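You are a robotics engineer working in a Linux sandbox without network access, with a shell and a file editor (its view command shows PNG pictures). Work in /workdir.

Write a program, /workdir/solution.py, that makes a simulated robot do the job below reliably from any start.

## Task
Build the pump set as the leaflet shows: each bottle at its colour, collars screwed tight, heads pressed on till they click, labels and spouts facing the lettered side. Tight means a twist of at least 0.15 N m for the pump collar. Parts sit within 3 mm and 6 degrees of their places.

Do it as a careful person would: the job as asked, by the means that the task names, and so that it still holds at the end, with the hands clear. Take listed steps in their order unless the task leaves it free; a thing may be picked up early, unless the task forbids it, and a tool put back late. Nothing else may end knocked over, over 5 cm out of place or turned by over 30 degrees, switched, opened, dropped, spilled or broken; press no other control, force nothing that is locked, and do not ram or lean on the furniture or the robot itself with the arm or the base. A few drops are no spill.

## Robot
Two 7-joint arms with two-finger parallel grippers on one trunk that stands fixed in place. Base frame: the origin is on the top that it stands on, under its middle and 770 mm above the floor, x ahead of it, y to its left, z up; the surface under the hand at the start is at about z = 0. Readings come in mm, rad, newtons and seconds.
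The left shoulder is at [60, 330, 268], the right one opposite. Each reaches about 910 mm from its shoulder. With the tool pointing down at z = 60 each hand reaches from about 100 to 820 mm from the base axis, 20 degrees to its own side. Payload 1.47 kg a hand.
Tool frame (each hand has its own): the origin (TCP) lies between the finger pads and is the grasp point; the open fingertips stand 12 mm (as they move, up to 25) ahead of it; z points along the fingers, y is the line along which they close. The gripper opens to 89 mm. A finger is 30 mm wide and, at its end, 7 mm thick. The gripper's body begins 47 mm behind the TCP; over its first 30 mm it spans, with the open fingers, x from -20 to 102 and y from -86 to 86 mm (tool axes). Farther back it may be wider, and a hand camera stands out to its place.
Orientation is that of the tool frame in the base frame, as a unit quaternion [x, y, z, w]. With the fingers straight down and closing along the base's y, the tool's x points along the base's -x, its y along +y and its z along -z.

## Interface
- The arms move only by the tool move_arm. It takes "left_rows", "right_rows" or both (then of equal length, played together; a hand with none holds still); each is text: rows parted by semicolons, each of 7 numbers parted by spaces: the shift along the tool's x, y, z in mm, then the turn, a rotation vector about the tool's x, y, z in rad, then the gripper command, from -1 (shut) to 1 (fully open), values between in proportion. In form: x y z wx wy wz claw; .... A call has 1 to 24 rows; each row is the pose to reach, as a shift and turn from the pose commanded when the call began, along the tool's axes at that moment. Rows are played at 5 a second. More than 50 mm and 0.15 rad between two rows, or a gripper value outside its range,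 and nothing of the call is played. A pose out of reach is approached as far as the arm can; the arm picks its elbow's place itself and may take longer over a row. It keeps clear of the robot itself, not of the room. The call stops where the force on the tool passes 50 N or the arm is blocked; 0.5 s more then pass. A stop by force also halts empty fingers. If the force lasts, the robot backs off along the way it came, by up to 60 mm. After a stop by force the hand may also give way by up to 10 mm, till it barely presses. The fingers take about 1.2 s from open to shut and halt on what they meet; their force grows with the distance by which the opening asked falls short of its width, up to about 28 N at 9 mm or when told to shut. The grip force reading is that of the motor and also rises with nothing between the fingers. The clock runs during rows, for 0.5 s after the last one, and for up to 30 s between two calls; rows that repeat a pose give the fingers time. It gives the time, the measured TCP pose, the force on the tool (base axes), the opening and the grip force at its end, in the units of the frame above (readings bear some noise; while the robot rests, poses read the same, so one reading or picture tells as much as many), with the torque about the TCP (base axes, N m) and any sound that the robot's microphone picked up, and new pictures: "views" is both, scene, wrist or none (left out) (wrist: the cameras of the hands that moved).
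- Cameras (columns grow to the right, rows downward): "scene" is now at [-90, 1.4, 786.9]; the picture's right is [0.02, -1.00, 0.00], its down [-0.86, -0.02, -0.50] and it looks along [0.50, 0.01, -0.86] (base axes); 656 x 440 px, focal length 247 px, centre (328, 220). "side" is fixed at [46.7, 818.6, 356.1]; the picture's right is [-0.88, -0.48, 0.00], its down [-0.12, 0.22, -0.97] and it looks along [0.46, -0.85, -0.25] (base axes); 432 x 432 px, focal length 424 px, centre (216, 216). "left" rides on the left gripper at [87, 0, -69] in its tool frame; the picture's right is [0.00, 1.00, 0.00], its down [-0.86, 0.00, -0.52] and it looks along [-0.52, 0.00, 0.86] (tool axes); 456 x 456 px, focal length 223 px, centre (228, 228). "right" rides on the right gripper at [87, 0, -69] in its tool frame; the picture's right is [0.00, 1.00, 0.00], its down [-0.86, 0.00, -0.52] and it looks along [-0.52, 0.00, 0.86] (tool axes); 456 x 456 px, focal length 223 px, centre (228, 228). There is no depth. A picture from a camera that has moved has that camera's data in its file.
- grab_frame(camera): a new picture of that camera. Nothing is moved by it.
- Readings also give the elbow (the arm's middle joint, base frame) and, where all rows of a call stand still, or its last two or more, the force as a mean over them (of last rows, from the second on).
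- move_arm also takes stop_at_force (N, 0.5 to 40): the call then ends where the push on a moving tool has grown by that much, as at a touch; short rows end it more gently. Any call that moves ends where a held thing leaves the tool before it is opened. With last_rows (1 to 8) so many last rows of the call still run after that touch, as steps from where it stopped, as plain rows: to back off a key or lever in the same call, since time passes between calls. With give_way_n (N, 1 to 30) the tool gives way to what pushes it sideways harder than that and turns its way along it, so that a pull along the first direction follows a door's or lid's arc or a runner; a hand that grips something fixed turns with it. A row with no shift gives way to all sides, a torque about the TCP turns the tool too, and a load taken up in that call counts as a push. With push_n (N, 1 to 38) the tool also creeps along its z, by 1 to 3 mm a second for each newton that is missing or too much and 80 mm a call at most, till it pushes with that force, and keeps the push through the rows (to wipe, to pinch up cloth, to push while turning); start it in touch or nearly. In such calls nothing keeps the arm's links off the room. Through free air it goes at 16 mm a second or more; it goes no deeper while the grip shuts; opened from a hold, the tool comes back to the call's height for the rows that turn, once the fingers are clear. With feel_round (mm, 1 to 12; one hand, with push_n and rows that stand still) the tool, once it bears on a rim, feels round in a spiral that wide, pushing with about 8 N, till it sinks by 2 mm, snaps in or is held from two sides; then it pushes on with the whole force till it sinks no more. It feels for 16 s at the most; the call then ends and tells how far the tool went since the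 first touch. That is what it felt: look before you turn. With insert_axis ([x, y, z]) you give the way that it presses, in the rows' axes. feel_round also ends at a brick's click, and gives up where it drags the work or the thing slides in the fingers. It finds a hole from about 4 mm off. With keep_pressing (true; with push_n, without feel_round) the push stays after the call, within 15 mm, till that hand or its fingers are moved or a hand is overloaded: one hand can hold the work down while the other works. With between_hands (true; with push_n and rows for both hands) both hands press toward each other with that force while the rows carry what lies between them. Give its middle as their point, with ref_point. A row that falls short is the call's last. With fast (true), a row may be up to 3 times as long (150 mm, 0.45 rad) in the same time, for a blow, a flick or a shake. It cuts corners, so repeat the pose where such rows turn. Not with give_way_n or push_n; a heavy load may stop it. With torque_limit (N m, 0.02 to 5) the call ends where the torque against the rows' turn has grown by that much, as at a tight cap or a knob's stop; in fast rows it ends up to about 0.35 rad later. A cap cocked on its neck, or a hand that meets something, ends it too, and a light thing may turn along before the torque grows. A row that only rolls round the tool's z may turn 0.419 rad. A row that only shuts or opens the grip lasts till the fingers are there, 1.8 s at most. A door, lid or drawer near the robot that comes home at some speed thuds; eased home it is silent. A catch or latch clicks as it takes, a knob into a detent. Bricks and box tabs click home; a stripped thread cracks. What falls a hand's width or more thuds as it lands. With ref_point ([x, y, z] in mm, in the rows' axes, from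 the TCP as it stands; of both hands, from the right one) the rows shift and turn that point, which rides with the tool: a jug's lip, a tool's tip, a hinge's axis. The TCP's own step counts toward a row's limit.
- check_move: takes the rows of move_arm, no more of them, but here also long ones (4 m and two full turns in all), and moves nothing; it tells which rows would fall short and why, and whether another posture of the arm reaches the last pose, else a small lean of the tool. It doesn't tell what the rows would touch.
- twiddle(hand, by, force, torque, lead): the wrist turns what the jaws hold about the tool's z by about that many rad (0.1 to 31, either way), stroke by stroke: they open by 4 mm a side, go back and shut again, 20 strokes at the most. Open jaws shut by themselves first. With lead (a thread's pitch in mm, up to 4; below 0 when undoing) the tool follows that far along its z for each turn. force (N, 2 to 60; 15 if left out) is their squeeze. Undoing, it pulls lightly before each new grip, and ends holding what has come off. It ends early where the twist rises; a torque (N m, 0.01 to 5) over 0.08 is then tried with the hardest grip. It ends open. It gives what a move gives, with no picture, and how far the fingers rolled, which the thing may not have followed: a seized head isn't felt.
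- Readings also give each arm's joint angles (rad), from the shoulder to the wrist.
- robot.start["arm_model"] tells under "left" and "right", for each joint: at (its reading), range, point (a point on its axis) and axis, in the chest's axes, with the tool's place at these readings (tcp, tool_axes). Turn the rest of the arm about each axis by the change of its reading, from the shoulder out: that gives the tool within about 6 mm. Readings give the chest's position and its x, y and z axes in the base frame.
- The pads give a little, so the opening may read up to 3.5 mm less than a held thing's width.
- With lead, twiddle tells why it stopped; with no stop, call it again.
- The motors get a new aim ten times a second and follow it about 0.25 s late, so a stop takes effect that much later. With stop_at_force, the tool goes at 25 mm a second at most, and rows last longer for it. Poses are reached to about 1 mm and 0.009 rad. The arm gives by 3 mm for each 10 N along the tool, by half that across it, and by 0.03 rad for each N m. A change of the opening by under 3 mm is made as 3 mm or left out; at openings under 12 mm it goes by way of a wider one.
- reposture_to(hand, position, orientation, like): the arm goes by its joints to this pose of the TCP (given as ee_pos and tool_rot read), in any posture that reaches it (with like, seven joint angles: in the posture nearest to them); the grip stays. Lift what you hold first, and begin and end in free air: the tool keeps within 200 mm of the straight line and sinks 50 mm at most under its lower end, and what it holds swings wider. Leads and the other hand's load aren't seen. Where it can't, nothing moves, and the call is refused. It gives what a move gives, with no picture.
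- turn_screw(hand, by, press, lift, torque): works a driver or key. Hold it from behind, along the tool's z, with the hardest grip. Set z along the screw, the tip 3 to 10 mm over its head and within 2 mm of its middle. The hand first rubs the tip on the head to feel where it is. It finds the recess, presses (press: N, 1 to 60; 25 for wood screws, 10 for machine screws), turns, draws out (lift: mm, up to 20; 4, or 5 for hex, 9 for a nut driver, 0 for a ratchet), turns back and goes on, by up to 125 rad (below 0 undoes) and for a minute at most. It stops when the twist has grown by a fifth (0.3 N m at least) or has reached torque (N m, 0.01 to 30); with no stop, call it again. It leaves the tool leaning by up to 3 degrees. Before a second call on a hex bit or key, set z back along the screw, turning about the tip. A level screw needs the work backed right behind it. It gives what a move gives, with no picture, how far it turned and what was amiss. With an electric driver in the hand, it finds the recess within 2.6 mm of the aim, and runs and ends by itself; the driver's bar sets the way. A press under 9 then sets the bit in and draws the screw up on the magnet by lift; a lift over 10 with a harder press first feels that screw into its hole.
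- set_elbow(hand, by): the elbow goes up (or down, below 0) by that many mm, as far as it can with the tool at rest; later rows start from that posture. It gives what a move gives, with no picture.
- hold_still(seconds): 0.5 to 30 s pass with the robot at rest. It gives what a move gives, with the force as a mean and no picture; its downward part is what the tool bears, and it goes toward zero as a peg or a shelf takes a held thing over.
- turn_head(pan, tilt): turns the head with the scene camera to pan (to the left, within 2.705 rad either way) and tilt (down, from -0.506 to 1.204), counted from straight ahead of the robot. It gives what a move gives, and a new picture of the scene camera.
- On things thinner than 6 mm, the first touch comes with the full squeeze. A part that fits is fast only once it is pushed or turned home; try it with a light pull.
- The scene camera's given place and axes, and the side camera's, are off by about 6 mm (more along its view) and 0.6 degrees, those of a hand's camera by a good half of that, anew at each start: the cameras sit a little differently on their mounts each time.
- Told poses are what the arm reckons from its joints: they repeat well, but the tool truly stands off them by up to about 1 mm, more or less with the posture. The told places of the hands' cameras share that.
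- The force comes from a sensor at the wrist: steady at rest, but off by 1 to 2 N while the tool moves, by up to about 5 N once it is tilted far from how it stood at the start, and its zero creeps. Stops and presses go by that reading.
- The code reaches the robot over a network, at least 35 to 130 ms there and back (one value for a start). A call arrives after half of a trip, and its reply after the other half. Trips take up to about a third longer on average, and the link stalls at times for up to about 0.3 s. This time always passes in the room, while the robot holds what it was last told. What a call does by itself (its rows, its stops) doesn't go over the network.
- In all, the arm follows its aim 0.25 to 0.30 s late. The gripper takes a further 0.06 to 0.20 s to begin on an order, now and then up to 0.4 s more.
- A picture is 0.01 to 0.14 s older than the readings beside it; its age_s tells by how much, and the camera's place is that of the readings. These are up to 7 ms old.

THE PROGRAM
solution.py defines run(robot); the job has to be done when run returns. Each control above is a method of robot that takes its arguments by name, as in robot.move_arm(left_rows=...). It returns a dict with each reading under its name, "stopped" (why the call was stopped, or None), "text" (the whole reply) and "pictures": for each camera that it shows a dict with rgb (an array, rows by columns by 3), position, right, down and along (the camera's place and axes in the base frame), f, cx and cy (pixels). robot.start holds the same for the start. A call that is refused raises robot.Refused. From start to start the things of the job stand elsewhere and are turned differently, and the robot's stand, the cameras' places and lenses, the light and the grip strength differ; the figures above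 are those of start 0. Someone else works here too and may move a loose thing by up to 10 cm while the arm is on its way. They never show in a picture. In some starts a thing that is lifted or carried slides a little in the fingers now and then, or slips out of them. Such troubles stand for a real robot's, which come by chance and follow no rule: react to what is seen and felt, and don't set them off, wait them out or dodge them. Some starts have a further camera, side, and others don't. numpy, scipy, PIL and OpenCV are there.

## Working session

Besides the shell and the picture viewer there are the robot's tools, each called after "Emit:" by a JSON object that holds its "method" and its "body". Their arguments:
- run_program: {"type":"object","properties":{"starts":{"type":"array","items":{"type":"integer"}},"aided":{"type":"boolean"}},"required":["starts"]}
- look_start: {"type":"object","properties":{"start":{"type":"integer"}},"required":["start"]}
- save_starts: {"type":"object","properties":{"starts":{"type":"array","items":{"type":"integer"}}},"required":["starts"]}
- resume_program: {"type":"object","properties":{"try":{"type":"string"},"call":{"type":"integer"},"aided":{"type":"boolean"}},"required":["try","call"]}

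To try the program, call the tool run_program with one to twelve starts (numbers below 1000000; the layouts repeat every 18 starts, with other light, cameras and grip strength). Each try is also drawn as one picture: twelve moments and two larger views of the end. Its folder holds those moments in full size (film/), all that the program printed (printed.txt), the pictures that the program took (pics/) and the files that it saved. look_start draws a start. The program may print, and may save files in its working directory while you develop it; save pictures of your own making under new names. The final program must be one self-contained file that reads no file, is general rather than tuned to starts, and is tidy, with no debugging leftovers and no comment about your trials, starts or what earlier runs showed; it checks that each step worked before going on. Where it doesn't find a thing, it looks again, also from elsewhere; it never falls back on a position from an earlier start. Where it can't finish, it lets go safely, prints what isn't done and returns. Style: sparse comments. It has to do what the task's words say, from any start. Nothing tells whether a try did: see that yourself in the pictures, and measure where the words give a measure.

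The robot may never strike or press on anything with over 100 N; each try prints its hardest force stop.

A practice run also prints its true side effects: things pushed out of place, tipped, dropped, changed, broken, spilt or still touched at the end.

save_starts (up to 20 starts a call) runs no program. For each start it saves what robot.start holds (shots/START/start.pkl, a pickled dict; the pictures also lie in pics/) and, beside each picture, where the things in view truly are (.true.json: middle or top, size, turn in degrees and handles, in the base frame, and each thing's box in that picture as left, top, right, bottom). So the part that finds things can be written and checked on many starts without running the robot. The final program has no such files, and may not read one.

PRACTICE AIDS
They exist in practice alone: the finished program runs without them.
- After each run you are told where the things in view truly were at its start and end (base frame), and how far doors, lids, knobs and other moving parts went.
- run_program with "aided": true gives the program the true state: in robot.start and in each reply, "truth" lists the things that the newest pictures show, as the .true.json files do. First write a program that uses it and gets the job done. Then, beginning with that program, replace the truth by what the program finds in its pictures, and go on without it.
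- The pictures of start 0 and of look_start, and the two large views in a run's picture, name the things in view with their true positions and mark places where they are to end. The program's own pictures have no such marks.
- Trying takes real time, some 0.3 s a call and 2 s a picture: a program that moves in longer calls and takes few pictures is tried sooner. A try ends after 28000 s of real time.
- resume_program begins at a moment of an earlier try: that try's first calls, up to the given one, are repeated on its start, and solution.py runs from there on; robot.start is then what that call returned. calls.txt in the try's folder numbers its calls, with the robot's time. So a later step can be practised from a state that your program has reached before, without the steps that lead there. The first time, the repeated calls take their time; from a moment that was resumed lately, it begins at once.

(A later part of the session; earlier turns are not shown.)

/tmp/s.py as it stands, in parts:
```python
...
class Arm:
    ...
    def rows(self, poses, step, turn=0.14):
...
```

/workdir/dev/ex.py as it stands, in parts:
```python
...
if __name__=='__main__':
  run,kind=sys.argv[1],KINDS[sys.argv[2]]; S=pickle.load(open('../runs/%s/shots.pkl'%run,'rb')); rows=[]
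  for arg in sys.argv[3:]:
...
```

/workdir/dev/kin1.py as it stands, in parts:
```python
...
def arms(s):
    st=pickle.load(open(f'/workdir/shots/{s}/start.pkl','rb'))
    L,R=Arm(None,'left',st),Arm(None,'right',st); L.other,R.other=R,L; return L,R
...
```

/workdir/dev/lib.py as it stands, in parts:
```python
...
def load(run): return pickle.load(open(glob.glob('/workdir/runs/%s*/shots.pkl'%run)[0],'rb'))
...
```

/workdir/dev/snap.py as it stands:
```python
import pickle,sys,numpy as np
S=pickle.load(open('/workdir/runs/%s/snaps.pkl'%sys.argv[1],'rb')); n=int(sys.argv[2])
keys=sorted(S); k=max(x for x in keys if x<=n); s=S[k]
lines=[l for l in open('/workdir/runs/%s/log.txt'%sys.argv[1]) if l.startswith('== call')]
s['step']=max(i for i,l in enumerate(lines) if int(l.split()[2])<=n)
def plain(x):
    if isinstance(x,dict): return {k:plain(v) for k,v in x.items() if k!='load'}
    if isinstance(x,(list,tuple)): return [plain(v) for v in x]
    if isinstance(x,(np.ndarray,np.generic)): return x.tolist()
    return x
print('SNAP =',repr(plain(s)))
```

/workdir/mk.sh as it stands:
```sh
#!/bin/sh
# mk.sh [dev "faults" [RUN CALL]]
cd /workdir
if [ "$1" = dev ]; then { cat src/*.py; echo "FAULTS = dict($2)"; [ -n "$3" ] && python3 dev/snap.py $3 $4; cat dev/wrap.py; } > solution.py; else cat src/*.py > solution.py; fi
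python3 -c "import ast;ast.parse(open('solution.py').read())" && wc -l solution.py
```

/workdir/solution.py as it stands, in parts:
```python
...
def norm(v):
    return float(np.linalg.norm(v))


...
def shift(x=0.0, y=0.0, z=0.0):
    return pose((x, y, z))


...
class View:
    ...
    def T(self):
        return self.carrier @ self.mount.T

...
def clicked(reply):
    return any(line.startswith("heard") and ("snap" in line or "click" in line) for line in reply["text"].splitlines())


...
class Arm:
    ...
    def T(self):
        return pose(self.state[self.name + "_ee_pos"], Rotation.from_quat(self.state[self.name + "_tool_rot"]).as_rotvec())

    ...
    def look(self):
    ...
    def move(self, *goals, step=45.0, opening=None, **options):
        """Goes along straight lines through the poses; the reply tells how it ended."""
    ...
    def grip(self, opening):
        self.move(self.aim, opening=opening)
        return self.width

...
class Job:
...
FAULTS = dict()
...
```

```bash
cd /workdir; awk '/^  #/{n=$1} /^!!|^\*\*/{print n,$0}' runs/038_start201/log.txt | head -5;  grep -v "shot\|repo\|(sup" runs/038_start201/log.txt | awk '/install \[.head., 1/{f=1} f' | cut -c1-230 | head -75
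```

```text
#401 !! Setback ('the head sits too high',) check_seat<insert<install
#413 !! Surprise ("the right hand doesn't get where it should",) reach<insert<install
#483 !! Surprise ("the head isn't in its place",) check_seat<insert<install
#560 !! Surprise ("the head isn't in its place",) check_seat<insert<install
#596 !! Surprise ('no head is in sight',) fetch<install
== call 359 t 595 cpu 57 install ['head', 1]
 examined head [ 199.1 -172.6    7.4] yaw -129.1 tilt 0.0
 plan head ('right', np.float64(2.1), 'to put it in its place', 'lean 0', array([ 2.07, -0.66, -0.77,  2.43,  2.68, -1.25, -0.59]))
 track head [ 198.5 -172.7    7.4] yaw -128.9 tilt 0.0 (no truth)
  #365 [603.4] r move reach<pick<fetch<install p[199.0, -173.1, 87.7] w36.3 F[0, 1, 0]  
 track head [ 198.3 -172.4    7.4] yaw -129.1 tilt 0.0 (no truth)
  #367 [604.5] r move take<pick<fetch<install p[198.5, -172.4, 70.4] w36.3 F[-1, 1, 0]  
  #368 [606.2] r move take<pick<fetch<install p[198.8, -172.1, 42.9] w36.3 F[-1, 1, 0] {'stop_at_force': 6} 
  #369 [607.6] r move grip<take<pick<fetch<install p[198.9, -172.2, 42.7] w24.3 F[0, 1, 0]  
  #370 [608.8] r move pick<fetch<install p[198.6, -172.1, 62.6] w24.3 F[-1, 1, 0]  
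  #371 [610.2] r move rise<travel<go<insert<install p[198.8, -172.2, 235.2] w24.3 F[-1, 0, 0]  
    first 0.84 best 0.96 n 68 of 283
 load head slid [-1.4 -4.2 -1. ] [ 0.2 -0.  -2. ] [277.6  45.9 199.1] yaw 35.7 tilt 0.2 (no truth)
 caddy [275.8  50.4   0. ] yaw 37.8 tilt 0.1 (no truth)
 on_seat collar 1 sup 0.72 n 92 off [ 0.2 -0.5  0. ] [276.2  50.3 110.1] yaw 37.7 tilt 0.1 (no truth)
  #378 [621.7] r move reach<insert<install p[274.1, 54.4, 204.7] w24.0 F[0, 0, 0] {'stop_at_force': 8} 
    first 0.72 best 0.97 n 68 of 51
 load head slid [-1.5 -4.2 -1.1] [-0.2  0.  -2.1] [275.6  50.1 168.5] yaw 37.5 tilt 0.4 (no truth)
 caddy [275.8  50.4   0. ] yaw 37.7 tilt 0.1 (no truth)
 on_seat collar 1 sup 0.84 n 99 off [ 0.3 -0.2  0. ] [276.1  50.6 110. ] yaw 37.7 tilt 0.1 (no truth)
  #380 [623.1] r move reach<insert<install p[274.3, 54.4, 205.2] w24.0 F[0, 0, 0] {'stop_at_force': 8} 
  #381 [624.6] r move lower<insert<install p[274.9, 54.7, 194.2] w24.0 F[0, 1, 0] {'stop_at_force': 4} stopped in row 5 (right hand): the force on the tool changed by as much as was asked; the commanded pose now lies on the row's 
  #382 [627.0] r move insert<install p[275.3, 58.0, 185.7] w24.0 F[-3, 2, 12] {'stop_at_force': 26} 
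   OFF by [0.4 3.3 8.6]
  #383 [627.8] r move insert<install p[275.1, 58.0, 185.7] w24.0 F[-1, 1, 0]  
  #384 [629.0] r move grip<let_go<insert<install p[275.3, 58.1, 185.7] w36.9 F[-1, 1, 0]  
  #385 [630.6] r move let_go<insert<install p[274.8, 57.6, 230.8] w36.9 F[0, 1, 0]  
  #386 [631.9] r move press_head<insert<install p[275.3, 50.4, 221.0] w0.0 F[0, 1, 0]  
  #387 [636.1] r move press_head<insert<install p[279.2, 54.2, 204.7] w0.0 F[-2, -5, 28] {'stop_at_force': 32} 
   OFF by [ 3.5  3.4 18.8]
  #388 [636.9] r move press_head<insert<install p[272.4, 47.5, 203.0] w0.0 F[0, 0, 2]  
   OFF by [ -3.3  -3.3 -17.9]
  #389 [638.5] r move grip<press_head<insert<install p[272.6, 47.8, 202.2] w39.9 F[0, 1, 0]  
 caddy [276.1  50.5  -0. ] yaw 37.7 tilt 0.1 (no truth)
 on_seat head 1 sup 0.38 n 88 off [ 0.3 -0.3  1.1] [276.4  50.7 149.9] yaw -138.1 tilt 0.1 (no truth)
  #391 [640.3] r move rise<travel<go<peek<circle<check_s p[272.7, 47.7, 226.3] w39.9 F[-1, 1, 0]  
  #394 [645.6] r move peek<circle<check_seat<insert<inst p[276.7, 51.0, 260.0] w39.9 F[-1, 1, 0]  
  #397 [649.2] r move peek<circle<check_seat<insert<inst p[276.9, 51.3, 260.4] w39.9 F[0, 1, 0]  
  #400 [652.8] r move peek<circle<check_seat<insert<inst p[275.8, 50.9, 260.6] w39.9 F[-1, 1, 0]  
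 on_seat head 1 sup 0.93 n 296 off [-0.1 -0.8  5.9] [276.4  50.1 154.7] yaw 39.2 tilt 6.9 (no truth)
!! Setback ('the head sits too high',) check_seat<insert<install
 examined head [276.4  50.1 154.7] yaw 39.2 tilt 6.9
 plan head ('right', np.float64(0.6), 'to put it in its place', 'lean 7', array([ 1.02,  0.  ,  0.  ,  2.  ,  0.06,  1.25, -1.56]))
 track head [276.4  49.9 154.7] yaw 39.4 tilt 6.9 (no truth)
  #404 [658.5] r move reach<pick<fetch<install p[285.1, 55.1, 234.1] w36.9 F[-1, 1, -1]  
 track head [276.4  50.  154.7] yaw 39.5 tilt 6.8 (no truth)
  #406 [659.6] r move take<pick<fetch<install p[283.4, 54.2, 217.8] w36.9 F[0, 1, 0]  
  #407 [661.3] r move take<pick<fetch<install p[280.6, 52.5, 189.5] w36.9 F[0, 0, 0] {'stop_at_force': 6} 
  #408 [662.7] r move grip<take<pick<fetch<install p[280.7, 52.5, 189.7] w24.3 F[0, 0, 0]  
  #409 [663.8] r move pick<fetch<install p[280.4, 51.6, 209.4] w24.3 F[0, 1, -2]  
  #410 [664.6] r move rise<travel<go<insert<install p[281.1, 51.4, 235.3] w24.3 F[0, 1, -2]  
    first 0.84 best 0.96 n 75 of 152
 load head slid [-0.1  0.1  0.4] [0.4 0.1 0.2] [276.3  51.3 201.1] yaw 37.7 tilt 0.6 (no truth)
 caddy [275.9  50.6  -0. ] yaw 37.8 tilt 0.1 (no truth)
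 on_seat collar 1 sup 0.31 n 93 off [ 0.3 -0.2  0. ] [276.2  50.9 110. ] yaw 37.8 tilt 0.1 (no truth)
  #413 [668.2] r move reach<insert<install p[276.0, 51.2, 216.7] w24.3 F[0, 1, -1] {'stop_at_force': 8} stopped in row 2 (right hand): the force on the tool changed by as much as was asked; the commanded pose now lies on the row's
!! Surprise ("the right hand doesn't get where it should",) reach<insert<install
  #414 [669.6] l move grip<survey p[200.0, 475.2, 369.4] w88.8 F[0, 1, 0]  
  #415 [670.6] r move rise<travel<park<go<peek<survey p[276.2, 51.5, 235.9] w24.3 F[0, 1, -1]  
  #420 [679.0] l move peek<survey p[380.3, 126.8, 329.6] w88.8 F[0, 2, 0]  
  #423 [683.2] l move peek<survey p[270.6, 226.7, 330.6] w88.8 F[0, 1, 1]  
  #426 [687.0] l move peek<survey p[440.4, 376.6, 330.1] w88.8 F[0, 1, 0]  
  #429 [691.2] l move peek<survey p[331.0, 436.3, 330.2] w88.8 F[0, 1, 0]  
  #433 [699.2] r move peek<survey p[321.0, -303.8, 330.0] w24.3 F[-1, 0, 0]  
  #436 [702.7] r move peek<survey p[441.2, -244.0, 330.0] w24.3 F[-1, 1, 0]  
  #439 [706.4] r move peek<survey p[261.8, -84.0, 330.4] w24.3 F[0, 0, 0]  
  #442 [710.6] r move peek<survey p[381.0, 15.9, 329.8] w24.3 F[-1, 1, 0]  
 caddy [275.8  50.7   0.3] yaw 37.8 tilt 0.0 (no truth)
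  #448 [723.4] l move peek<circle<survey p[275.9, 50.4, 267.4] w88.8 F[0, 1, 0]  
  #451 [726.9] l move peek<circle<survey p[276.0, 50.6, 267.2] w88.8 F[0, 1, 0]  
  #454 [730.5] l move peek<circle<survey p[276.0, 50.5, 267.1] w88.8 F[0, 1, 0]  
 on_seat head 1 sup 0.25 n 216 off [ 0.5 -1.7 12.2] [277.3  49.7 161.3] yaw 150.7 tilt 2.0 (no truth)
survey: caddy [275.8  50.7   0.3] yaw 37.8 tilt 0.0 rack [ 326.3 -251.7    0.1] yaw -84.4 tilt 0.0 tray [321.5 291.2  -1.1] yaw 92.3 tilt 0.0 
     head [ 280.1 -222.1    7.7] yaw 0.9 tilt 0.0 True
    first 0.31 best 0.95 n 76 of 103
```

```bash
cd /workdir; grep -v "shot\|repo\|(sup\|peek" runs/038_start204/log.txt | awk '/install \[.orange/{f=1} f' | grep -v "^     \(pump\|head\|collar\)" | cut -c1-230 | head -70
```

```text
== call 97 t 171 cpu 29 install ['orange bottle', 2]
 examined orange bottle [172.8 216.1  24.1] yaw 79.7 tilt 90.7
 plan orange bottle ('left', np.float64(5.9), 'to pass it to the other hand', 'lean 30', array([ 0.5 , -0.71,  0.  ,  2.62,  0.19,  1.71,  0.5 ]))
  #110 [186.8] l move rise<travel<go<pick<fetch<install p[189.9, 183.3, 226.1] w63.6 F[0, 0, 0]  
 track orange bottle [172.9 215.9  24.7] yaw 65.4 tilt 91.3 (no truth)
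  #113 [189.6] l move reach<pick<fetch<install p[169.9, 213.6, 73.1] w63.6 F[-1, 0, 1]  
!! Surprise ('the orange bottle has moved',) track<pick<fetch<install
  #115 [191.1] l move rise<survey p[169.7, 213.8, 233.8] w63.6 F[-1, 0, 1]  
  #116 [192.5] l move grip<survey p[169.8, 213.8, 233.6] w88.5 F[-1, 0, 1]  
 caddy [340.9   7.   -0.1] yaw -65.4 tilt 0.0 (no truth)
 on_seat orange bottle 2 sup 0.34 n 404 off [-1.9  1.5 24.8] [372.3 -57.9  36.7] yaw -66.2 tilt 1.2 (no truth)
survey: caddy [340.9   7.   -0.1] yaw -65.4 tilt 0.0 rack [ 313.1 -310.8   -0.4] yaw -88.8 tilt 0.0 tray [311.9 280.1  -0.8] yaw 100.2 tilt 0.0 
     orange bottle [120.3 206.6  23.1] yaw -93.0 tilt 90.1 False
 examined orange bottle [121.3 208.8  24. ] yaw 67.1 tilt 90.7
 plan orange bottle ('left', np.float64(7.8), 'to pass it to the other hand', 'lean 29', array([ 0.36, -0.28,  0.2 ,  2.51, -2.85, -1.38, -2.72]))
  #170 [277.6] l move rise<travel<go<pick<fetch<install p[117.5, 150.2, 225.9] w88.5 F[0, 0, 1]  
 track orange bottle [122.1 207.7  24.6] yaw 31.8 tilt 91.3 (no truth)
  #176 [286.0] l move reach<pick<fetch<install p[119.4, 207.3, 72.8] w63.6 F[-1, 0, 2]  
 track orange bottle [122.6 207.3  25. ] yaw 9.4 tilt 91.7 (no truth)
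  #178 [287.1] l move take<pick<fetch<install p[110.9, 207.0, 58.7] w63.6 F[-1, 0, 1]  
  #179 [288.6] l move take<pick<fetch<install p[104.0, 206.9, 45.1] w63.6 F[-1, 0, 1] {'stop_at_force': 6} left hand out of reach, approached as far as the arm can: row 4 (row 4: the arm would meet the robot's body; short by 7.0 m
   OFF by [ 6.1 -0.  11.1]
  #180 [289.4] l move grip<let_go<take<pick<fetch<instal p[104.2, 206.8, 45.2] w63.6 F[-1, 0, 1]  
  #181 [291.1] l move let_go<take<pick<fetch<install p[125.5, 207.4, 84.7] w63.6 F[-1, 0, 1]  
!! Surprise ("the orange bottle wasn't taken",) take<pick<fetch<install
  #182 [292.5] l move rise<survey p[125.0, 207.4, 233.4] w63.6 F[-1, 0, 1]  
  #183 [293.7] l move grip<survey p[125.1, 207.3, 233.3] w88.5 F[-1, 0, 1]  
 caddy [340.8   7.5  -0.1] yaw -65.4 tilt 0.0 (no truth)
 on_seat orange bottle 2 sup 0.34 n 403 off [-1.4  1.3 24.1] [372.2 -58.   35.9] yaw -65.9 tilt 0.9 (no truth)
survey: caddy [340.8   7.5  -0.1] yaw -65.4 tilt 0.0 rack [ 313.3 -310.5   -0.5] yaw -88.9 tilt 0.0 tray [311.7 280.6  -0.1] yaw 100.3 tilt 0.0 
     orange bottle [121.3 206.4  25.1] yaw -90.0 tilt 89.8 False
 examined orange bottle [121.1 208.1  24.1] yaw 87.1 tilt 90.2
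 plan orange bottle ('left', np.float64(7.5), 'to pass it to the other hand', 'lean 30', array([ 0.91, -0.25, -0.23,  2.48, -2.92, -1.36,  0.62]))
  #240 [384.8] l move rise<travel<go<pick<fetch<install p[119.5, 147.9, 226.4] w88.5 F[0, 0, 0]  
 track orange bottle [121.1 209.   24.2] yaw 85.8 tilt 90.3 (no truth)
  #247 [395.0] l move reach<pick<fetch<install p[119.3, 206.1, 72.4] w63.6 F[-1, 0, 1]  
 track orange bottle [122.2 209.2  25.2] yaw 77.0 tilt 90.9 (no truth)
  #249 [396.1] l move take<pick<fetch<install p[111.3, 206.7, 59.0] w63.6 F[-1, 0, 1]  
  #250 [397.9] l move take<pick<fetch<install p[101.1, 207.5, 40.7] w63.6 F[-1, 0, 1] {'stop_at_force': 6} left hand out of reach, approached as far as the arm can: row 5 (row 5: the arm would meet the robot's body; short by 7.0 m
   OFF by [ 3.4 -0.8  6.2]
  #251 [398.7] l move grip<let_go<take<pick<fetch<instal p[101.1, 207.5, 40.7] w63.6 F[-1, 0, 1]  
  #252 [400.3] l move let_go<take<pick<fetch<install p[123.1, 205.8, 80.3] w63.6 F[-1, 0, 1]  
!! Surprise ("the orange bottle wasn't taken",) take<pick<fetch<install
  #253 [401.7] l move rise<survey p[122.5, 206.1, 233.5] w63.6 F[-1, 0, 1]  
  #254 [403.1] l move grip<survey p[122.5, 206.0, 233.6] w88.5 F[-1, 0, 1]  
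 caddy [340.6   8.2  -0.1] yaw -65.4 tilt 0.0 (no truth)
 on_seat orange bottle 2 sup 0.36 n 301 off [-0.1  1.  11.4] [372.3 -58.5  23.3] yaw -66.3 tilt 0.7 (no truth)
survey: caddy [340.6   8.2  -0.1] yaw -65.4 tilt 0.0 rack [ 313.3 -310.6   -0.5] yaw -89.0 tilt 0.0 tray [311.4 282.2  -0.1] yaw 99.3 tilt 0.0 
     orange bottle [121.4 206.8  24.9] yaw -90.1 tilt 89.9 False
 examined orange bottle [121.1 208.1  24.7] yaw 73.9 tilt 91.0
 plan orange bottle ('left', np.float64(9.3), 'to pass it to the other hand', 'lean 29', array([ 0.5 , -0.26,  0.13,  2.49, -2.87, -1.37, -2.64]))
  #311 [493.0] l move rise<travel<go<pick<fetch<install p[119.8, 148.5, 225.4] w88.5 F[0, 1, 0]  
 track orange bottle [122.  207.9  25. ] yaw 65.3 tilt 91.4 (no truth)
  #317 [501.2] l move reach<pick<fetch<install p[118.9, 205.4, 73.3] w63.6 F[-1, 0, 1]  
 track orange bottle [121.9 207.3  24.5] yaw 73.8 tilt 90.5 (no truth)
  #319 [502.4] l move take<pick<fetch<install p[110.9, 206.2, 58.6] w63.6 F[-2, 0, 1]  
  #320 [504.1] l move take<pick<fetch<install p[101.3, 206.9, 40.4] w63.6 F[-1, 0, 1] {'stop_at_force': 6} left hand out of reach, approached as far as the arm can: row 5 (row 5: the arm would meet the robot's body; short by 8.0 m
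   OFF by [ 3.8 -0.2  6.4]
  #321 [504.9] l move grip<let_go<take<pick<fetch<instal p[101.4, 206.8, 40.4] w63.6 F[-1, 0, 1]  
  #322 [506.5] l move let_go<take<pick<fetch<install p[123.4, 205.3, 79.9] w63.6 F[-1, 0, 1]  
!! Surprise ("the orange bottle wasn't taken",) take<pick<fetch<install
  #323 [507.9] l move rise<survey p[123.3, 206.2, 233.8] w63.6 F[-1, 0, 1]  
  #324 [509.4] l move grip<survey p[123.4, 206.3, 233.9] w88.5 F[-2, 0, 1]  
 caddy [341.    7.2  -0. ] yaw -65.5 tilt 0.0 (no truth)
 on_seat orange bottle 2 sup 0.37 n 301 off [-1.5  1.  10.3] [372.1 -58.4  22.3] yaw -66.0 tilt 0.2 (no truth)
survey: caddy [341.    7.2  -0. ] yaw -65.5 tilt 0.0 rack [ 313.4 -310.2   -0.6] yaw -89.0 tilt 0.0 tray [311.1 282.7   0. ] yaw 100.2 tilt 0.0 
     orange bottle [120.3 206.8  25.3] yaw -90.2 tilt 91.8 False
 examined orange bottle [121.8 208.7  23.9] yaw 92.3 tilt 89.8
 plan orange bottle ('left', np.float64(9.5), 'to pass it to the other hand', 'lean 31', array([ 0.93, -0.23, -0.25,  2.47, -2.92, -1.36,  0.64]))
  #381 [598.7] l move rise<travel<go<pick<fetch<install p[118.2, 146.7, 226.5] w88.5 F[0, 0, 0]  
```

```bash
cd /workdir; grep -n "#37[2-9]\|#39[0-9]\|#40[0-5]\|#41[0-3]\|#36[0-6]" runs/038_start201/log.txt | grep "shot\|repo" | cut -c1-150; grep "load head" runs/038_start201/log.txt | head; ls dev/*.py | tr '\n' ' '
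```

```text
598:  #360 [597.2] r repo swing<swing<swing<travel<go<pick<f p[218.4, 137.4, 357.5] w36.3 F[-1, 1, 0]  
599:  #361 [598.9] r repo swing<swing<swing<travel<go<pick<f p[328.4, 104.0, 423.4] w36.3 F[-1, 0, 0]  
600:  #362 [600.5] r repo swing<swing<swing<travel<go<pick<f p[355.0, -28.4, 313.8] w36.3 F[-1, 1, 0]  
601:  #363 [602.0] r repo swing<swing<swing<travel<go<pick<f p[199.6, -172.4, 235.5] w36.3 F[0, 1, 0]  
602:  #364 shot 80 right pick<fetch<install
606:  #366 shot 81 right pick<fetch<install
614:  #372 [611.7] r repo swing<swing<swing<travel<go<insert p[371.3, -22.8, 322.5] w24.0 F[-1, 0, 0]  
616:  #373 [613.0] r repo swing<swing<swing<swing<travel<go< p[389.7, 53.4, 394.9] w24.0 F[-1, 0, 0]  
617:  #374 [614.1] r repo swing<swing<swing<swing<travel<go< p[360.5, 121.2, 433.4] w24.0 F[-1, 0, -1]  
618:  #375 [615.9] r repo swing<swing<swing<travel<go<insert p[269.6, 171.5, 364.1] w24.0 F[0, 1, 0]  
619:  #376 [617.5] r repo swing<swing<swing<travel<go<insert p[276.2, 50.3, 235.2] w24.0 F[-1, 1, 0]  
620:  #377 shot 82 right check_load<insert<install
627:  #379 shot 83 right check_load<insert<install
646:  #390 shot 84 right insert<install
651:  #392 [641.3] r repo swing<travel<go<peek<circle<check_ p[272.7, 47.5, 280.2] w39.9 F[-1, 1, 0]  
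652:  #393 [644.9] r repo swing<travel<go<peek<circle<check_ p[275.9, 51.0, 260.1] w39.9 F[-1, 1, 0]  
654:  #395 shot 85 right peek<circle<check_seat<insert<install
655:  #396 [648.4] r repo swing<travel<go<peek<circle<check_ p[277.0, 51.3, 260.5] w39.9 F[0, 1, 0]  
657:  #398 shot 86 right peek<circle<check_seat<insert<install
658:  #399 [652.0] r repo swing<travel<go<peek<circle<check_ p[275.7, 50.9, 260.6] w39.9 F[-1, 1, 0]  
660:  #401 shot 87 right peek<circle<check_seat<insert<install
665:  #402 [657.1] r repo swing<travel<go<pick<fetch<install p[284.9, 55.2, 233.9] w39.9 F[0, 1, 0]  
666:  #403 shot 88 right pick<fetch<install
670:  #405 shot 89 right pick<fetch<install
678:  #411 [665.6] r repo swing<travel<go<insert<install p[276.5, 51.2, 235.8] w24.3 F[0, 1, -2]  
679:  #412 shot 90 right check_load<insert<install
 load head slid [-0.   0.1  0.1] [ 0.4 -0.   0.3] [216.9   5.7 200.3] yaw 38.2 tilt 0.4 (no truth)
 load head slid [-0.1  0.1  0.1] [0.4 0.  0.3] [217.5   4.6 168.4] yaw 37.6 tilt 0.3 (no truth)
 load head slid [-1.4 -4.2 -1. ] [ 0.2 -0.  -2. ] [277.6  45.9 199.1] yaw 35.7 tilt 0.2 (no truth)
 load head slid [-1.5 -4.2 -1.1] [-0.2  0.  -2.1] [275.6  50.1 168.5] yaw 37.5 tilt 0.4 (no truth)
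 load head slid [-0.1  0.1  0.4] [0.4 0.1 0.2] [276.3  51.3 201.1] yaw 37.7 tilt 0.6 (no truth)
 load head slid [-0.1  0.1  0.6] [0.4 0.1 2.2] [274.8  50.8 200.7] yaw 39.9 tilt 0.3 (no truth)
 load head slid [-0.1  0.1  0.6] [0.4 0.1 2.4] [275.5  51.1 168.7] yaw 38.3 tilt 0.3 (no truth)
 load head slid [0.1 0.1 2.2] [-0.2 -0.   8. ] [276.   51.  201.7] yaw 45.7 tilt 0.2 (no truth)
 load head slid [0.1 0.2 2.1] [-0.3 -0.   8. ] [275.8  51.3 168.6] yaw 37.9 tilt 0.2 (no truth)
 load head slid [ 0.4 -0.4  0.7] [0.1 0.1 0.2] [330.    1.  329.4] yaw -89.5 tilt 47.9 (no truth)
dev/b1.py dev/base.py dev/c1.py dev/c2.py dev/cal1.py dev/cal2.py dev/cal3.py dev/col1.py dev/col2.py dev/d1.py dev/d2.py dev/d3.py dev/d4.py dev/d5.py dev/d6.py dev/d7.py dev/e1.py dev/e2.py dev/e3.py dev/e4.py dev/e5.py dev/e6.py dev/e7.py dev/e8.py dev/e9.py dev/ed.py dev/ex.py dev/ex2.py dev/fake.py dev/fing.py dev/ft.py dev/ft2.py dev/g1.py dev/g2.py dev/g3.py dev/g4.py dev/g5.py dev/h1.py dev/h2.py dev/h3.py dev/h4.py dev/h5.py dev/h6.py dev/kin1.py dev/l1.py dev/l2.py dev/l3.py dev/lib.py dev/list.py dev/list2.py dev/m2.py dev/mkloads.py dev/mkloads2.py dev/mont.py dev/p1.py dev/p2.py dev/p3.py dev/p4.py dev/r1.py dev/r2.py dev/rect.py dev/reg.py dev/s1.py dev/sh1.py dev/sh2.py dev/sh3.py dev/sh4.py dev/sh5.py dev/shfit.py dev/show.py dev/snap.py dev/sv.py dev/t1.py dev/t2.py dev/t3.py dev/t4.py dev/t5.py dev/t6.py dev/t7.py dev/v1.py dev/v2.py dev/v3.py dev/v4.py dev/v5.py dev/v6.py dev/v7.py dev/v8.py dev/v9.py dev/w1.py dev/wrap.py dev/x_clear.py dev/x_hop.py dev/xl.py dev/xlib.py 
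```

```bash
cd /workdir/dev; export OMP_NUM_THREADS=1 OPENBLAS_NUM_THREADS=1; cat > ih.py <<'E'
from ex import *
run=sys.argv[1]; S=pickle.load(open('../runs/%s/shots.pkl'%run,'rb')); rows=[]
for i in map(int,sys.argv[2].split(',')):
    s=S[i]; im=cv2.resize(s['rgb'][int(sys.argv[3]):int(sys.argv[3])+150,153:303],None,fx=3,fy=3,interpolation=cv2.INTER_CUBIC); cv2.putText(im,str(i),(5,20),0,.7,(255,255,0),2); rows.append(im)
while len(rows)%3: rows.append(rows[0]*0)
cv2.imwrite('/tmp/ih.png',np.vstack([np.hstack(rows[i:i+3]) for i in range(0,len(rows),3)])[...,::-1])
E
grep -B3 "load head" ../runs/038_start201/log.txt | grep shot | head -3; python3 ih.py 038_start201 77,82,83,84,90,85 200
```

```text
  #350 shot 77 right check_load<insert<install
  #352 shot 78 right check_load<insert<install
  #377 shot 82 right check_load<insert<install
```

View /tmp/ih.png

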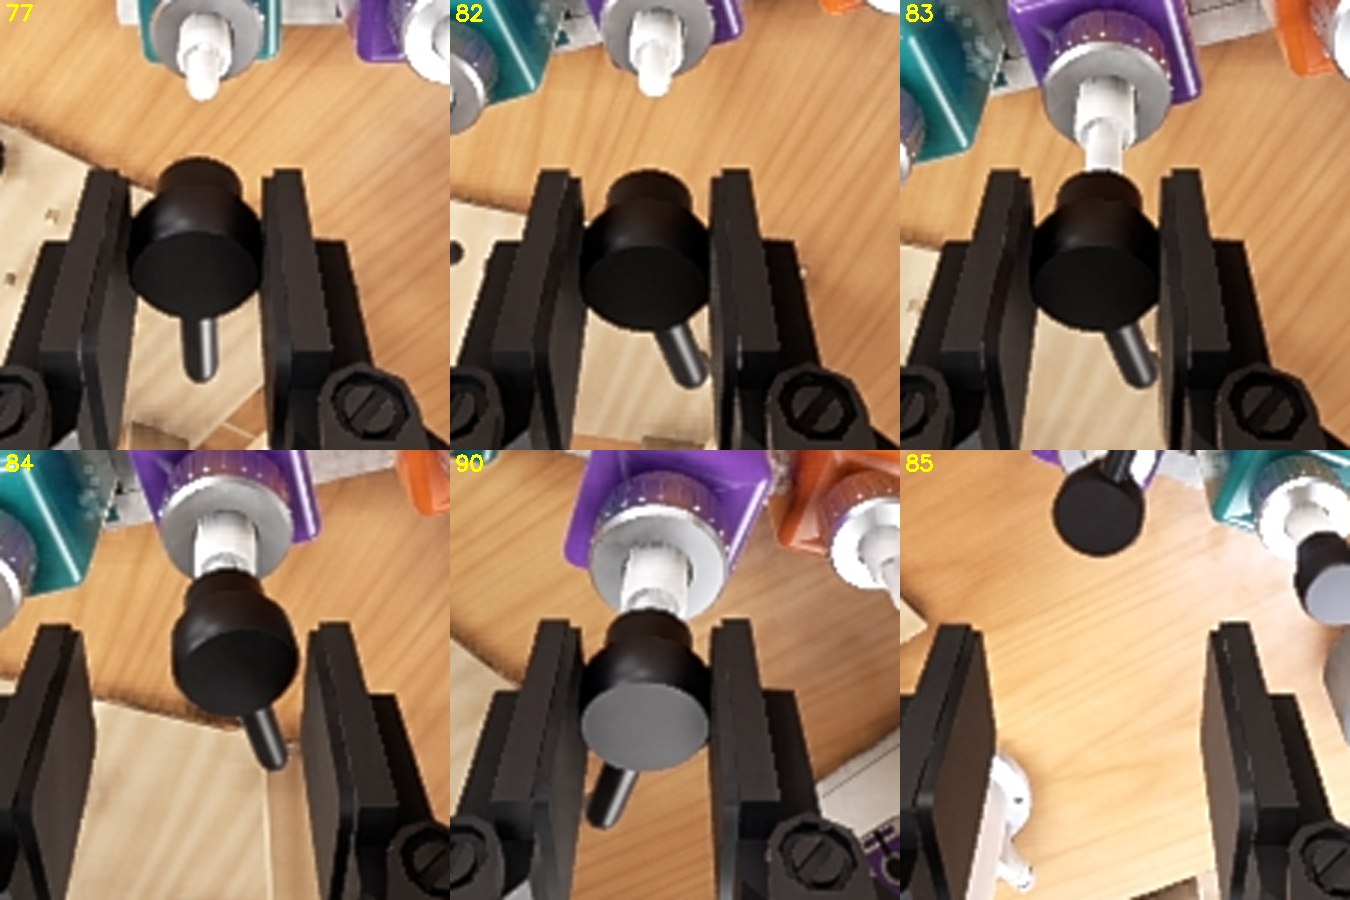

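```bash
cd /workdir; cat > dev/x_press.py <<'E'


def plain_run(robot):
    job = Job(robot); arm = job.arms[1]; w = job.world; arm.opening = 0
    def F(): return np.array(arm.state['right_wrist_force'])
    def truth(tag):
        arm.look()
        things = robot.truth['things'] if isinstance(robot.truth, dict) else robot.truth
        print(tag, [(t['name'][-6:], t['centre'], t['yaw'], t['tilt']) for t in things if norm(np.array(t['centre'][:2]) - (278, 48)) < 25 and 'caddy' not in t['name']])
    truth('hover')
    top = arm.T; F0 = F()
    arm.move(shift(z=-7) @ arm.aim)
    for i in range(22):
        drift = top[:2, 3] - arm.T[:2, 3] if FAULTS.get('fb') and i > 2 else np.zeros(2)
        r = arm.move(shift(*drift, -1) @ arm.aim)
        print(i, 'cmd', (arm.aim - top)[:3, 3].round(1), 'is', (arm.T - top)[:3, 3].round(1), 'F', (F() - F0).round(1), 'w', arm.width, clicked(r))
        if i % 4 == 3: truth('   ')
        if clicked(r) or F()[2] > 30: break
    arm.move(arm.T); arm.grip(37); truth('end')
E
./mk.sh dev "fb=1" 038_start201 359; cat dev/x_press.py >> solution.py; python3 - <<'E'
s=open('/workdir/solution.py').read()
print(s.count('plain_run'))
E
```

```text
2047 solution.py
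3
```

Emit:
{"method": "resume_program", "body": {"try": "038_start201", "call": 380, "aided": true}}

```text
start 201: the program ran to its end; ended at 645 s after 32 calls; force stops 0; side effects: none; picture: runs/039_start201/film.png
truly, at the start (base frame, mm): pump caddy middle [276.0, 51.0, 20.0], turned 38.0 degrees; teal pump bottle middle [315.0, 329.0, 64.0], turned 24.0 degrees; dip tube pump middle [411.0, -177.0, 81.0], turned -85.0 degrees; purple pump bottle middle [440.0, 299.0, 64.0], turned -111.0 degrees; dip tube pump middle [417.0, -239.0, 81.0], turned -85.0 degrees; orange pump bottle middle [197.0, 219.0, 61.0], turned 131.0 degrees; dip tube pump middle [423.0, -301.0, 81.0], turned -85.0 degrees; pump collar middle [360.0, -172.0, 18.0], turned 122.0 degrees; pump head middle [189.0, -164.0, 19.0], turned -129.0 degrees; pump collar middle [337.0, -266.0, 18.0], turned -19.0 degrees; pump head middle [282.0, -235.0, 19.0], turned 1.0 degrees; pump collar middle [329.0, -362.0, 15.0], turned 145.0 degrees; pump head middle [229.0, -333.0, 19.0], turned -127.0 degrees; pump parts rack middle [328.0, -248.0, 56.0], turned -85.0 degrees; leaflet middle [633.0, 132.0, 133.0], turned -76.0 degrees; hair roller middle [300.0, -604.0, 133.0], turned 180.0 degrees
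truly, at the end (base frame, mm): pump caddy middle [276.0, 51.0, 20.0], turned 38.0 degrees; teal pump bottle middle [218.0, 6.0, 68.0], turned 39.0 degrees; dip tube pump middle [217.0, 6.0, 93.0], turned -21.0 degrees; purple pump bottle middle [276.0, 51.0, 68.0], turned 38.0 degrees; dip tube pump middle [276.0, 50.0, 93.0], turned -22.0 degrees; orange pump bottle middle [335.0, 96.0, 68.0], turned 39.0 degrees; dip tube pump middle [335.0, 96.0, 93.0], turned -17.0 degrees; pump collar middle [276.0, 51.0, 120.0], turned -125.0 degrees; pump head middle [282.0, 44.0, 171.0], turned 37.0 degrees; pump collar middle [218.0, 6.0, 120.0], turned -85.0 degrees; pump head middle [281.0, -236.0, 19.0], turned 1.0 degrees; pump collar middle [335.0, 96.0, 120.0], turned 157.0 degrees; pump head middle [226.0, -5.0, 160.0], turned 38.0 degrees; bottle board middle [322.0, 291.0, 4.0], turned -88.0 degrees; pump parts rack middle [327.0, -248.0, 56.0], turned -84.0 degrees; leaflet middle [633.0, 132.0, 133.0], turned -76.0 degrees
truly, parts that move: sand satin eyeshadow palette lid turns from 0 (shut) to 115 (open) degrees: -0 at the start, -0 to -0 on the way, -0 at the end
39.0, 0), ('e pump', [277.0, 51.0, 93.0], -22.0, 0), ('collar', [277.0, 51.0, 120.0], -125.0, 0), ('p head', [284.0, 42.0, 171.0], 38.0, 0)]
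4 cmd [  0.   0. -12.] is [  0.2   0.7 -10.7] F [-0.1 -0.9  2.5] w 24.0 False
5 cmd [ -0.2  -0.7 -13. ] is [  0.2   0.1 -10.8] F [-0.5 -0.7  3.7] w 24.0 False
6 cmd [ -0.4  -0.8 -14. ] is [ -0.1  -0.1 -10.8] F [ 0.  -0.7  5.3] w 24.0 False
7 cmd [ -0.3  -0.7 -15. ] is [  0.5   0.6 -10.8] F [-0.6 -1.1  7.4] w 24.0 False
    [('bottle', [277.0, 52.0, 68.0], 38.0, 0), ('e pump', [277.0, 52.0, 93.0], -22.0, 0), ('collar', [277.0, 52.0, 120.0], -125.0, 0), ('p head', [285.0, 43.0, 171.0], 38.0, 0)]
8 cmd [ -0.8  -1.3 -16. ] is [  0.1  -0.1 -10.8] F [-0.7 -0.4  8.7] w 24.0 False
9 cmd [ -0.9  -1.2 -17. ] is [  0.    0.3 -10.8] F [-0.4 -1.3 10.5] w 24.0 False
10 cmd [ -0.9  -1.5 -18. ] is [  0.1   0.2 -10.9] F [-0.7 -0.9 12. ] w 24.0 False
11 cmd [ -1.   -1.7 -19. ] is [  0.2   0.3 -10.9] F [-0.9 -1.3 13.6] w 24.0 False
    [('bottle', [277.0, 52.0, 68.0], 38.0, 0), ('e pump', [277.0, 52.0, 93.0], -22.0, 0), ('collar', [277.0, 52.0, 120.0], -125.0, 0), ('p head', [284.0, 43.0, 171.0], 38.0, 1)]
12 cmd [ -1.2  -2.  -20. ] is [  0.3   0.4 -10.9] F [-1.5 -1.8 15.3] w 24.0 False
13 cmd [ -1.5  -2.4 -21. ] is [  0.    0.3 -10.9] F [-0.5 -0.9 16.2] w 24.0 False
14 cmd [ -1.5  -2.7 -22. ] is [ -0.2   0.6 -11.2] F [-0.4 -0.7 17.3] w 24.0 False
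15 cmd [ -1.3  -3.3 -23. ] is [  0.    0.7 -11.4] F [-2.1 -0.1 18.6] w 24.0 False
    [('bottle', [277.0, 52.0, 68.0], 38.0, 0), ('e pump', [277.0, 52.0, 93.0], -22.0, 0), ('collar', [277.0, 52.0, 120.0], -125.0, 0), ('p head', [284.0, 43.0, 171.0], 38.0, 2)]
16 cmd [ -1.3  -4.  -24. ] is [  0.    0.7 -11.5] F [-1.9  0.1 18.6] w 24.0 False
17 cmd [ -1.3  -4.7 -25. ] is [ -0.2   0.6 -11.7] F [-0.8  1.1 19.2] w 24.0 False
18 cmd [ -1.1  -5.3 -26. ] is [  0.2   0.3 -12.9] F [-1.6  2.2 19.3] w 24.0 False
19 cmd [ -1.3  -5.6 -27. ] is [  0.6   0.2 -14.4] F [ 0.   3.1 17.5] w 24.0 False
    [('bottle', [278.0, 50.0, 69.0], 38.0, 2), ('e pump', [278.0, 49.0, 93.0], -22.0, 2), ('collar', [279.0, 49.0, 120.0], -125.0, 2), ('p head', [285.0, 42.0, 174.0], 37.0, 17)]
20 cmd [ -1.9  -5.8 -28. ] is [  0.4   0.4 -15.3] F [ 0.4  3.4 17.7] w 24.0 False
21 cmd [ -2.3  -6.2 -29. ] is [ -0.3   0.3 -16.1] F [ 0.   3.9 17.7] w 24.0 False
end [('bottle', [276.0, 51.0, 68.0], 38.0, 0), ('e pump', [276.0, 50.0, 93.0], -22.0, 0), ('collar', [276.0, 51.0, 120.0], -125.0, 0), ('p head', [282.0, 44.0, 171.0], 37.0, 21)]
```

```bash
cd /workdir; head -8 runs/039_start201/printed.txt | cut -c1-250; sed -i 's/    top = arm.T; F0 = F()/    arm.move(shift(*FAULTS.get("off", (0, 0))) @ arm.aim); top = arm.T; F0 = F()/' dev/x_press.py; ./mk.sh dev "fb=1, off=(1,-1.9)" 038_start201 359; cat dev/x_press.py >> solution.py
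```

```text
hover [('bottle', [277.0, 51.0, 68.0], 39.0, 0), ('e pump', [277.0, 51.0, 93.0], -22.0, 0), ('collar', [277.0, 51.0, 120.0], -125.0, 0), ('p head', [284.0, 42.0, 182.0], 37.0, 0)]
0 cmd [ 0.  0. -8.] is [ 0.   0.7 -7.7] F [-0.2  0.1 -0.1] w 24.0 False
1 cmd [ 0.  0. -9.] is [-0.1  0.8 -8.8] F [-0.1  0.2 -0.2] w 24.0 False
2 cmd [  0.   0. -10.] is [-0.1  0.5 -9.9] F [0.1 0.1 0.2] w 24.0 False
3 cmd [  0.1  -0.5 -11. ] is [  0.1  -0.5 -10.9] F [0.1 0.4 0.3] w 24.0 False
    [('bottle', [277.0, 51.0, 68.0], 39.0, 0), ('e pump', [277.0, 51.0, 93.0], -22.0, 0), ('collar', [277.0, 51.0, 120.0], -125.0, 0), ('p head', [284.0, 42.0, 171.0], 38.0, 0)]
4 cmd [  0.   0. -12.] is [  0.2   0.7 -10.7] F [-0.1 -0.9  2.5] w 24.0 False
5 cmd [ -0.2  -0.7 -13. ] is [  0.2   0.1 -10.8] F [-0.5 -0.7  3.7] w 24.0 False
2047 solution.py
```

Emit:
{"method": "resume_program", "body": {"try": "038_start201", "call": 380, "aided": true}}

```text
start 201: the program ran to its end; ended at 644 s after 31 calls; force stops 0; side effects: none; picture: runs/040_start201/film.png
truly, at the start (base frame, mm): pump caddy middle [276.0, 51.0, 20.0], turned 38.0 degrees; teal pump bottle middle [315.0, 329.0, 64.0], turned 24.0 degrees; dip tube pump middle [411.0, -177.0, 81.0], turned -85.0 degrees; purple pump bottle middle [440.0, 299.0, 64.0], turned -111.0 degrees; dip tube pump middle [417.0, -239.0, 81.0], turned -85.0 degrees; orange pump bottle middle [197.0, 219.0, 61.0], turned 131.0 degrees; dip tube pump middle [423.0, -301.0, 81.0], turned -85.0 degrees; pump collar middle [360.0, -172.0, 18.0], turned 122.0 degrees; pump head middle [189.0, -164.0, 19.0], turned -129.0 degrees; pump collar middle [337.0, -266.0, 18.0], turned -19.0 degrees; pump head middle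 [282.0, -235.0, 19.0], turned 1.0 degrees; pump collar middle [329.0, -362.0, 15.0], turned 145.0 degrees; pump head middle [229.0, -333.0, 19.0], turned -127.0 degrees; pump parts rack middle [328.0, -248.0, 56.0], turned -85.0 degrees; leaflet middle [633.0, 132.0, 133.0], turned -76.0 degrees; hair roller middle [300.0, -604.0, 133.0], turned 180.0 degrees
truly, at the end (base frame, mm): pump caddy middle [276.0, 51.0, 20.0], turned 38.0 degrees; teal pump bottle middle [218.0, 6.0, 68.0], turned 39.0 degrees; dip tube pump middle [217.0, 6.0, 93.0], turned -21.0 degrees; purple pump bottle middle [276.0, 52.0, 68.0], turned 38.0 degrees; dip tube pump middle [276.0, 51.0, 93.0], turned -23.0 degrees; orange pump bottle middle [335.0, 96.0, 68.0], turned 39.0 degrees; dip tube pump middle [335.0, 96.0, 93.0], turned -17.0 degrees; pump collar middle [276.0, 52.0, 120.0], turned -126.0 degrees; pump head middle [285.0, 41.0, 160.0], turned 38.0 degrees; pump collar middle [218.0, 6.0, 120.0], turned -85.0 degrees; pump head middle [281.0, -236.0, 19.0], turned 1.0 degrees; pump collar middle [335.0, 96.0, 120.0], turned 157.0 degrees; pump head middle [226.0, -5.0, 160.0], turned 38.0 degrees; bottle board middle [322.0, 291.0, 4.0], turned -88.0 degrees; pump parts rack middle [327.0, -248.0, 56.0], turned -84.0 degrees; leaflet middle [633.0, 132.0, 133.0], turned -76.0 degrees
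[  0.   -0.7 -10.3] F [0.2 0.2 0.1] w 24.0 False
3 cmd [ -0.2  -0.1 -10.9] is [ -0.2   0.5 -10.2] F [0.3 0.1 0. ] w 24.0 False
    [('bottle', [277.0, 51.0, 68.0], 39.0, 0), ('e pump', [277.0, 51.0, 93.0], -22.0, 0), ('collar', [277.0, 51.0, 120.0], -125.0, 0), ('p head', [285.0, 42.0, 172.0], 38.0, 0)]
4 cmd [  0.   -0.6 -11.9] is [ -0.2  -0.5 -11.5] F [-0.1  0.3 -0.1] w 24.0 False
5 cmd [  0.2  -0.1 -12.9] is [  0.1   0.5 -12.2] F [ 0.  -0.3  1.1] w 24.0 False
6 cmd [  0.1  -0.6 -13.9] is [ -0.2  -0.3 -13.1] F [-0.1 -0.2  2.7] w 24.0 False
7 cmd [  0.3  -0.3 -14.9] is [  0.5   0.2 -13.6] F [-1.1 -0.3  3.9] w 24.0 False
    [('bottle', [277.0, 52.0, 68.0], 38.0, 1), ('e pump', [277.0, 52.0, 93.0], -23.0, 1), ('collar', [277.0, 53.0, 120.0], -126.0, 1), ('p head', [286.0, 41.0, 169.0], 38.0, 0)]
8 cmd [ -0.2  -0.5 -15.9] is [  0.4   0.5 -13.6] F [-0.4 -0.7  4.2] w 24.0 False
9 cmd [ -0.6  -1.  -16.9] is [ -0.5  -0.1 -14. ] F [-0.3 -0.6  4.7] w 24.0 False
10 cmd [ -0.1  -0.9 -17.9] is [  0.    0.2 -14.3] F [-0.4 -1.   5.7] w 24.0 False
11 cmd [ -0.1  -1.1 -18.9] is [  0.2  -0.1 -15.3] F [-0.8 -0.8  5.8] w 24.0 False
    [('bottle', [277.0, 53.0, 68.0], 38.0, 1), ('e pump', [277.0, 52.0, 93.0], -23.0, 1), ('collar', [277.0, 53.0, 120.0], -126.0, 1), ('p head', [286.0, 41.0, 167.0], 38.0, 0)]
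12 cmd [ -0.3  -1.  -19.9] is [  0.   -0.1 -15.6] F [-0.6 -1.2  7. ] w 24.0 False
13 cmd [ -0.3  -0.9 -20.9] is [  0.2   0.2 -16.1] F [-1.1 -1.4  8.5] w 24.0 False
14 cmd [ -0.5  -1.1 -21.9] is [  0.2   0.3 -16.4] F [-0.6 -2.3 10.1] w 24.0 False
15 cmd [ -0.7  -1.4 -22.9] is [  0.1   0.4 -16.5] F [-0.6 -2.6 10.4] w 24.0 False
    [('bottle', [277.0, 53.0, 68.0], 38.0, 1), ('e pump', [277.0, 52.0, 93.0], -23.0, 1), ('collar', [277.0, 53.0, 120.0], -126.0, 1), ('p head', [285.0, 42.0, 166.0], 38.0, 0)]
16 cmd [ -0.8  -1.8 -23.9] is [  0.1   0.  -16.8] F [-0.8 -1.8 11.2] w 24.0 False
17 cmd [ -0.9  -1.8 -24.9] is [  0.1   0.2 -17.3] F [-1.1 -3.5 13.4] w 24.0 False
18 cmd [ -1.   -2.  -25.9] is [  0.1   0.3 -17.2] F [-1.1 -2.6 13.4] w 24.0 False
19 cmd [ -1.1  -2.3 -26.9] is [ -0.4  -0.1 -21.4] F [-0.3 -0.6  8.2] w 24.0 True
    [('bottle', [277.0, 52.0, 68.0], 38.0, 0), ('e pump', [277.0, 52.0, 93.0], -23.0, 0), ('collar', [277.0, 53.0, 120.0], -126.0, 0), ('p head', [285.0, 41.0, 161.0], 38.0, 0)]
end [('bottle', [276.0, 52.0, 68.0], 38.0, 0), ('e pump', [276.0, 51.0, 93.0], -23.0, 0), ('collar', [276.0, 52.0, 120.0], -126.0, 0), ('p head', [285.0, 41.0, 160.0], 38.0, 1)]
```

```bash
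cd /workdir; cat runs/040_start201/printed.txt | cut -c1-220
```

```text
hover [('bottle', [277.0, 51.0, 68.0], 39.0, 0), ('e pump', [277.0, 51.0, 93.0], -22.0, 0), ('collar', [277.0, 51.0, 120.0], -125.0, 0), ('p head', [284.0, 42.0, 182.0], 37.0, 0)]
0 cmd [-0.2 -0.8 -7.9] is [ 0.  -0.5 -7.9] F [ 0.   0.2 -0.1] w 24.0 False
1 cmd [-0.2 -0.8 -8.9] is [-0.2 -0.5 -9.2] F [0.2 0.1 0.1] w 24.0 False
2 cmd [-0.2 -0.8 -9.9] is [  0.   -0.7 -10.3] F [0.2 0.2 0.1] w 24.0 False
3 cmd [ -0.2  -0.1 -10.9] is [ -0.2   0.5 -10.2] F [0.3 0.1 0. ] w 24.0 False
    [('bottle', [277.0, 51.0, 68.0], 39.0, 0), ('e pump', [277.0, 51.0, 93.0], -22.0, 0), ('collar', [277.0, 51.0, 120.0], -125.0, 0), ('p head', [285.0, 42.0, 172.0], 38.0, 0)]
4 cmd [  0.   -0.6 -11.9] is [ -0.2  -0.5 -11.5] F [-0.1  0.3 -0.1] w 24.0 False
5 cmd [  0.2  -0.1 -12.9] is [  0.1   0.5 -12.2] F [ 0.  -0.3  1.1] w 24.0 False
6 cmd [  0.1  -0.6 -13.9] is [ -0.2  -0.3 -13.1] F [-0.1 -0.2  2.7] w 24.0 False
7 cmd [  0.3  -0.3 -14.9] is [  0.5   0.2 -13.6] F [-1.1 -0.3  3.9] w 24.0 False
    [('bottle', [277.0, 52.0, 68.0], 38.0, 1), ('e pump', [277.0, 52.0, 93.0], -23.0, 1), ('collar', [277.0, 53.0, 120.0], -126.0, 1), ('p head', [286.0, 41.0, 169.0], 38.0, 0)]
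8 cmd [ -0.2  -0.5 -15.9] is [  0.4   0.5 -13.6] F [-0.4 -0.7  4.2] w 24.0 False
9 cmd [ -0.6  -1.  -16.9] is [ -0.5  -0.1 -14. ] F [-0.3 -0.6  4.7] w 24.0 False
10 cmd [ -0.1  -0.9 -17.9] is [  0.    0.2 -14.3] F [-0.4 -1.   5.7] w 24.0 False
11 cmd [ -0.1  -1.1 -18.9] is [  0.2  -0.1 -15.3] F [-0.8 -0.8  5.8] w 24.0 False
    [('bottle', [277.0, 53.0, 68.0], 38.0, 1), ('e pump', [277.0, 52.0, 93.0], -23.0, 1), ('collar', [277.0, 53.0, 120.0], -126.0, 1), ('p head', [286.0, 41.0, 167.0], 38.0, 0)]
12 cmd [ -0.3  -1.  -19.9] is [  0.   -0.1 -15.6] F [-0.6 -1.2  7. ] w 24.0 False
13 cmd [ -0.3  -0.9 -20.9] is [  0.2   0.2 -16.1] F [-1.1 -1.4  8.5] w 24.0 False
14 cmd [ -0.5  -1.1 -21.9] is [  0.2   0.3 -16.4] F [-0.6 -2.3 10.1] w 24.0 False
15 cmd [ -0.7  -1.4 -22.9] is [  0.1   0.4 -16.5] F [-0.6 -2.6 10.4] w 24.0 False
    [('bottle', [277.0, 53.0, 68.0], 38.0, 1), ('e pump', [277.0, 52.0, 93.0], -23.0, 1), ('collar', [277.0, 53.0, 120.0], -126.0, 1), ('p head', [285.0, 42.0, 166.0], 38.0, 0)]
16 cmd [ -0.8  -1.8 -23.9] is [  0.1   0.  -16.8] F [-0.8 -1.8 11.2] w 24.0 False
17 cmd [ -0.9  -1.8 -24.9] is [  0.1   0.2 -17.3] F [-1.1 -3.5 13.4] w 24.0 False
18 cmd [ -1.   -2.  -25.9] is [  0.1   0.3 -17.2] F [-1.1 -2.6 13.4] w 24.0 False
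19 cmd [ -1.1  -2.3 -26.9] is [ -0.4  -0.1 -21.4] F [-0.3 -0.6  8.2] w 24.0 True
    [('bottle', [277.0, 52.0, 68.0], 38.0, 0), ('e pump', [277.0, 52.0, 93.0], -23.0, 0), ('collar', [277.0, 53.0, 120.0], -126.0, 0), ('p head', [285.0, 41.0, 161.0], 38.0, 0)]
end [('bottle', [276.0, 52.0, 68.0], 38.0, 0), ('e pump', [276.0, 51.0, 93.0], -23.0, 0), ('collar', [276.0, 52.0, 120.0], -126.0, 0), ('p head', [285.0, 41.0, 160.0], 38.0, 1)]
```

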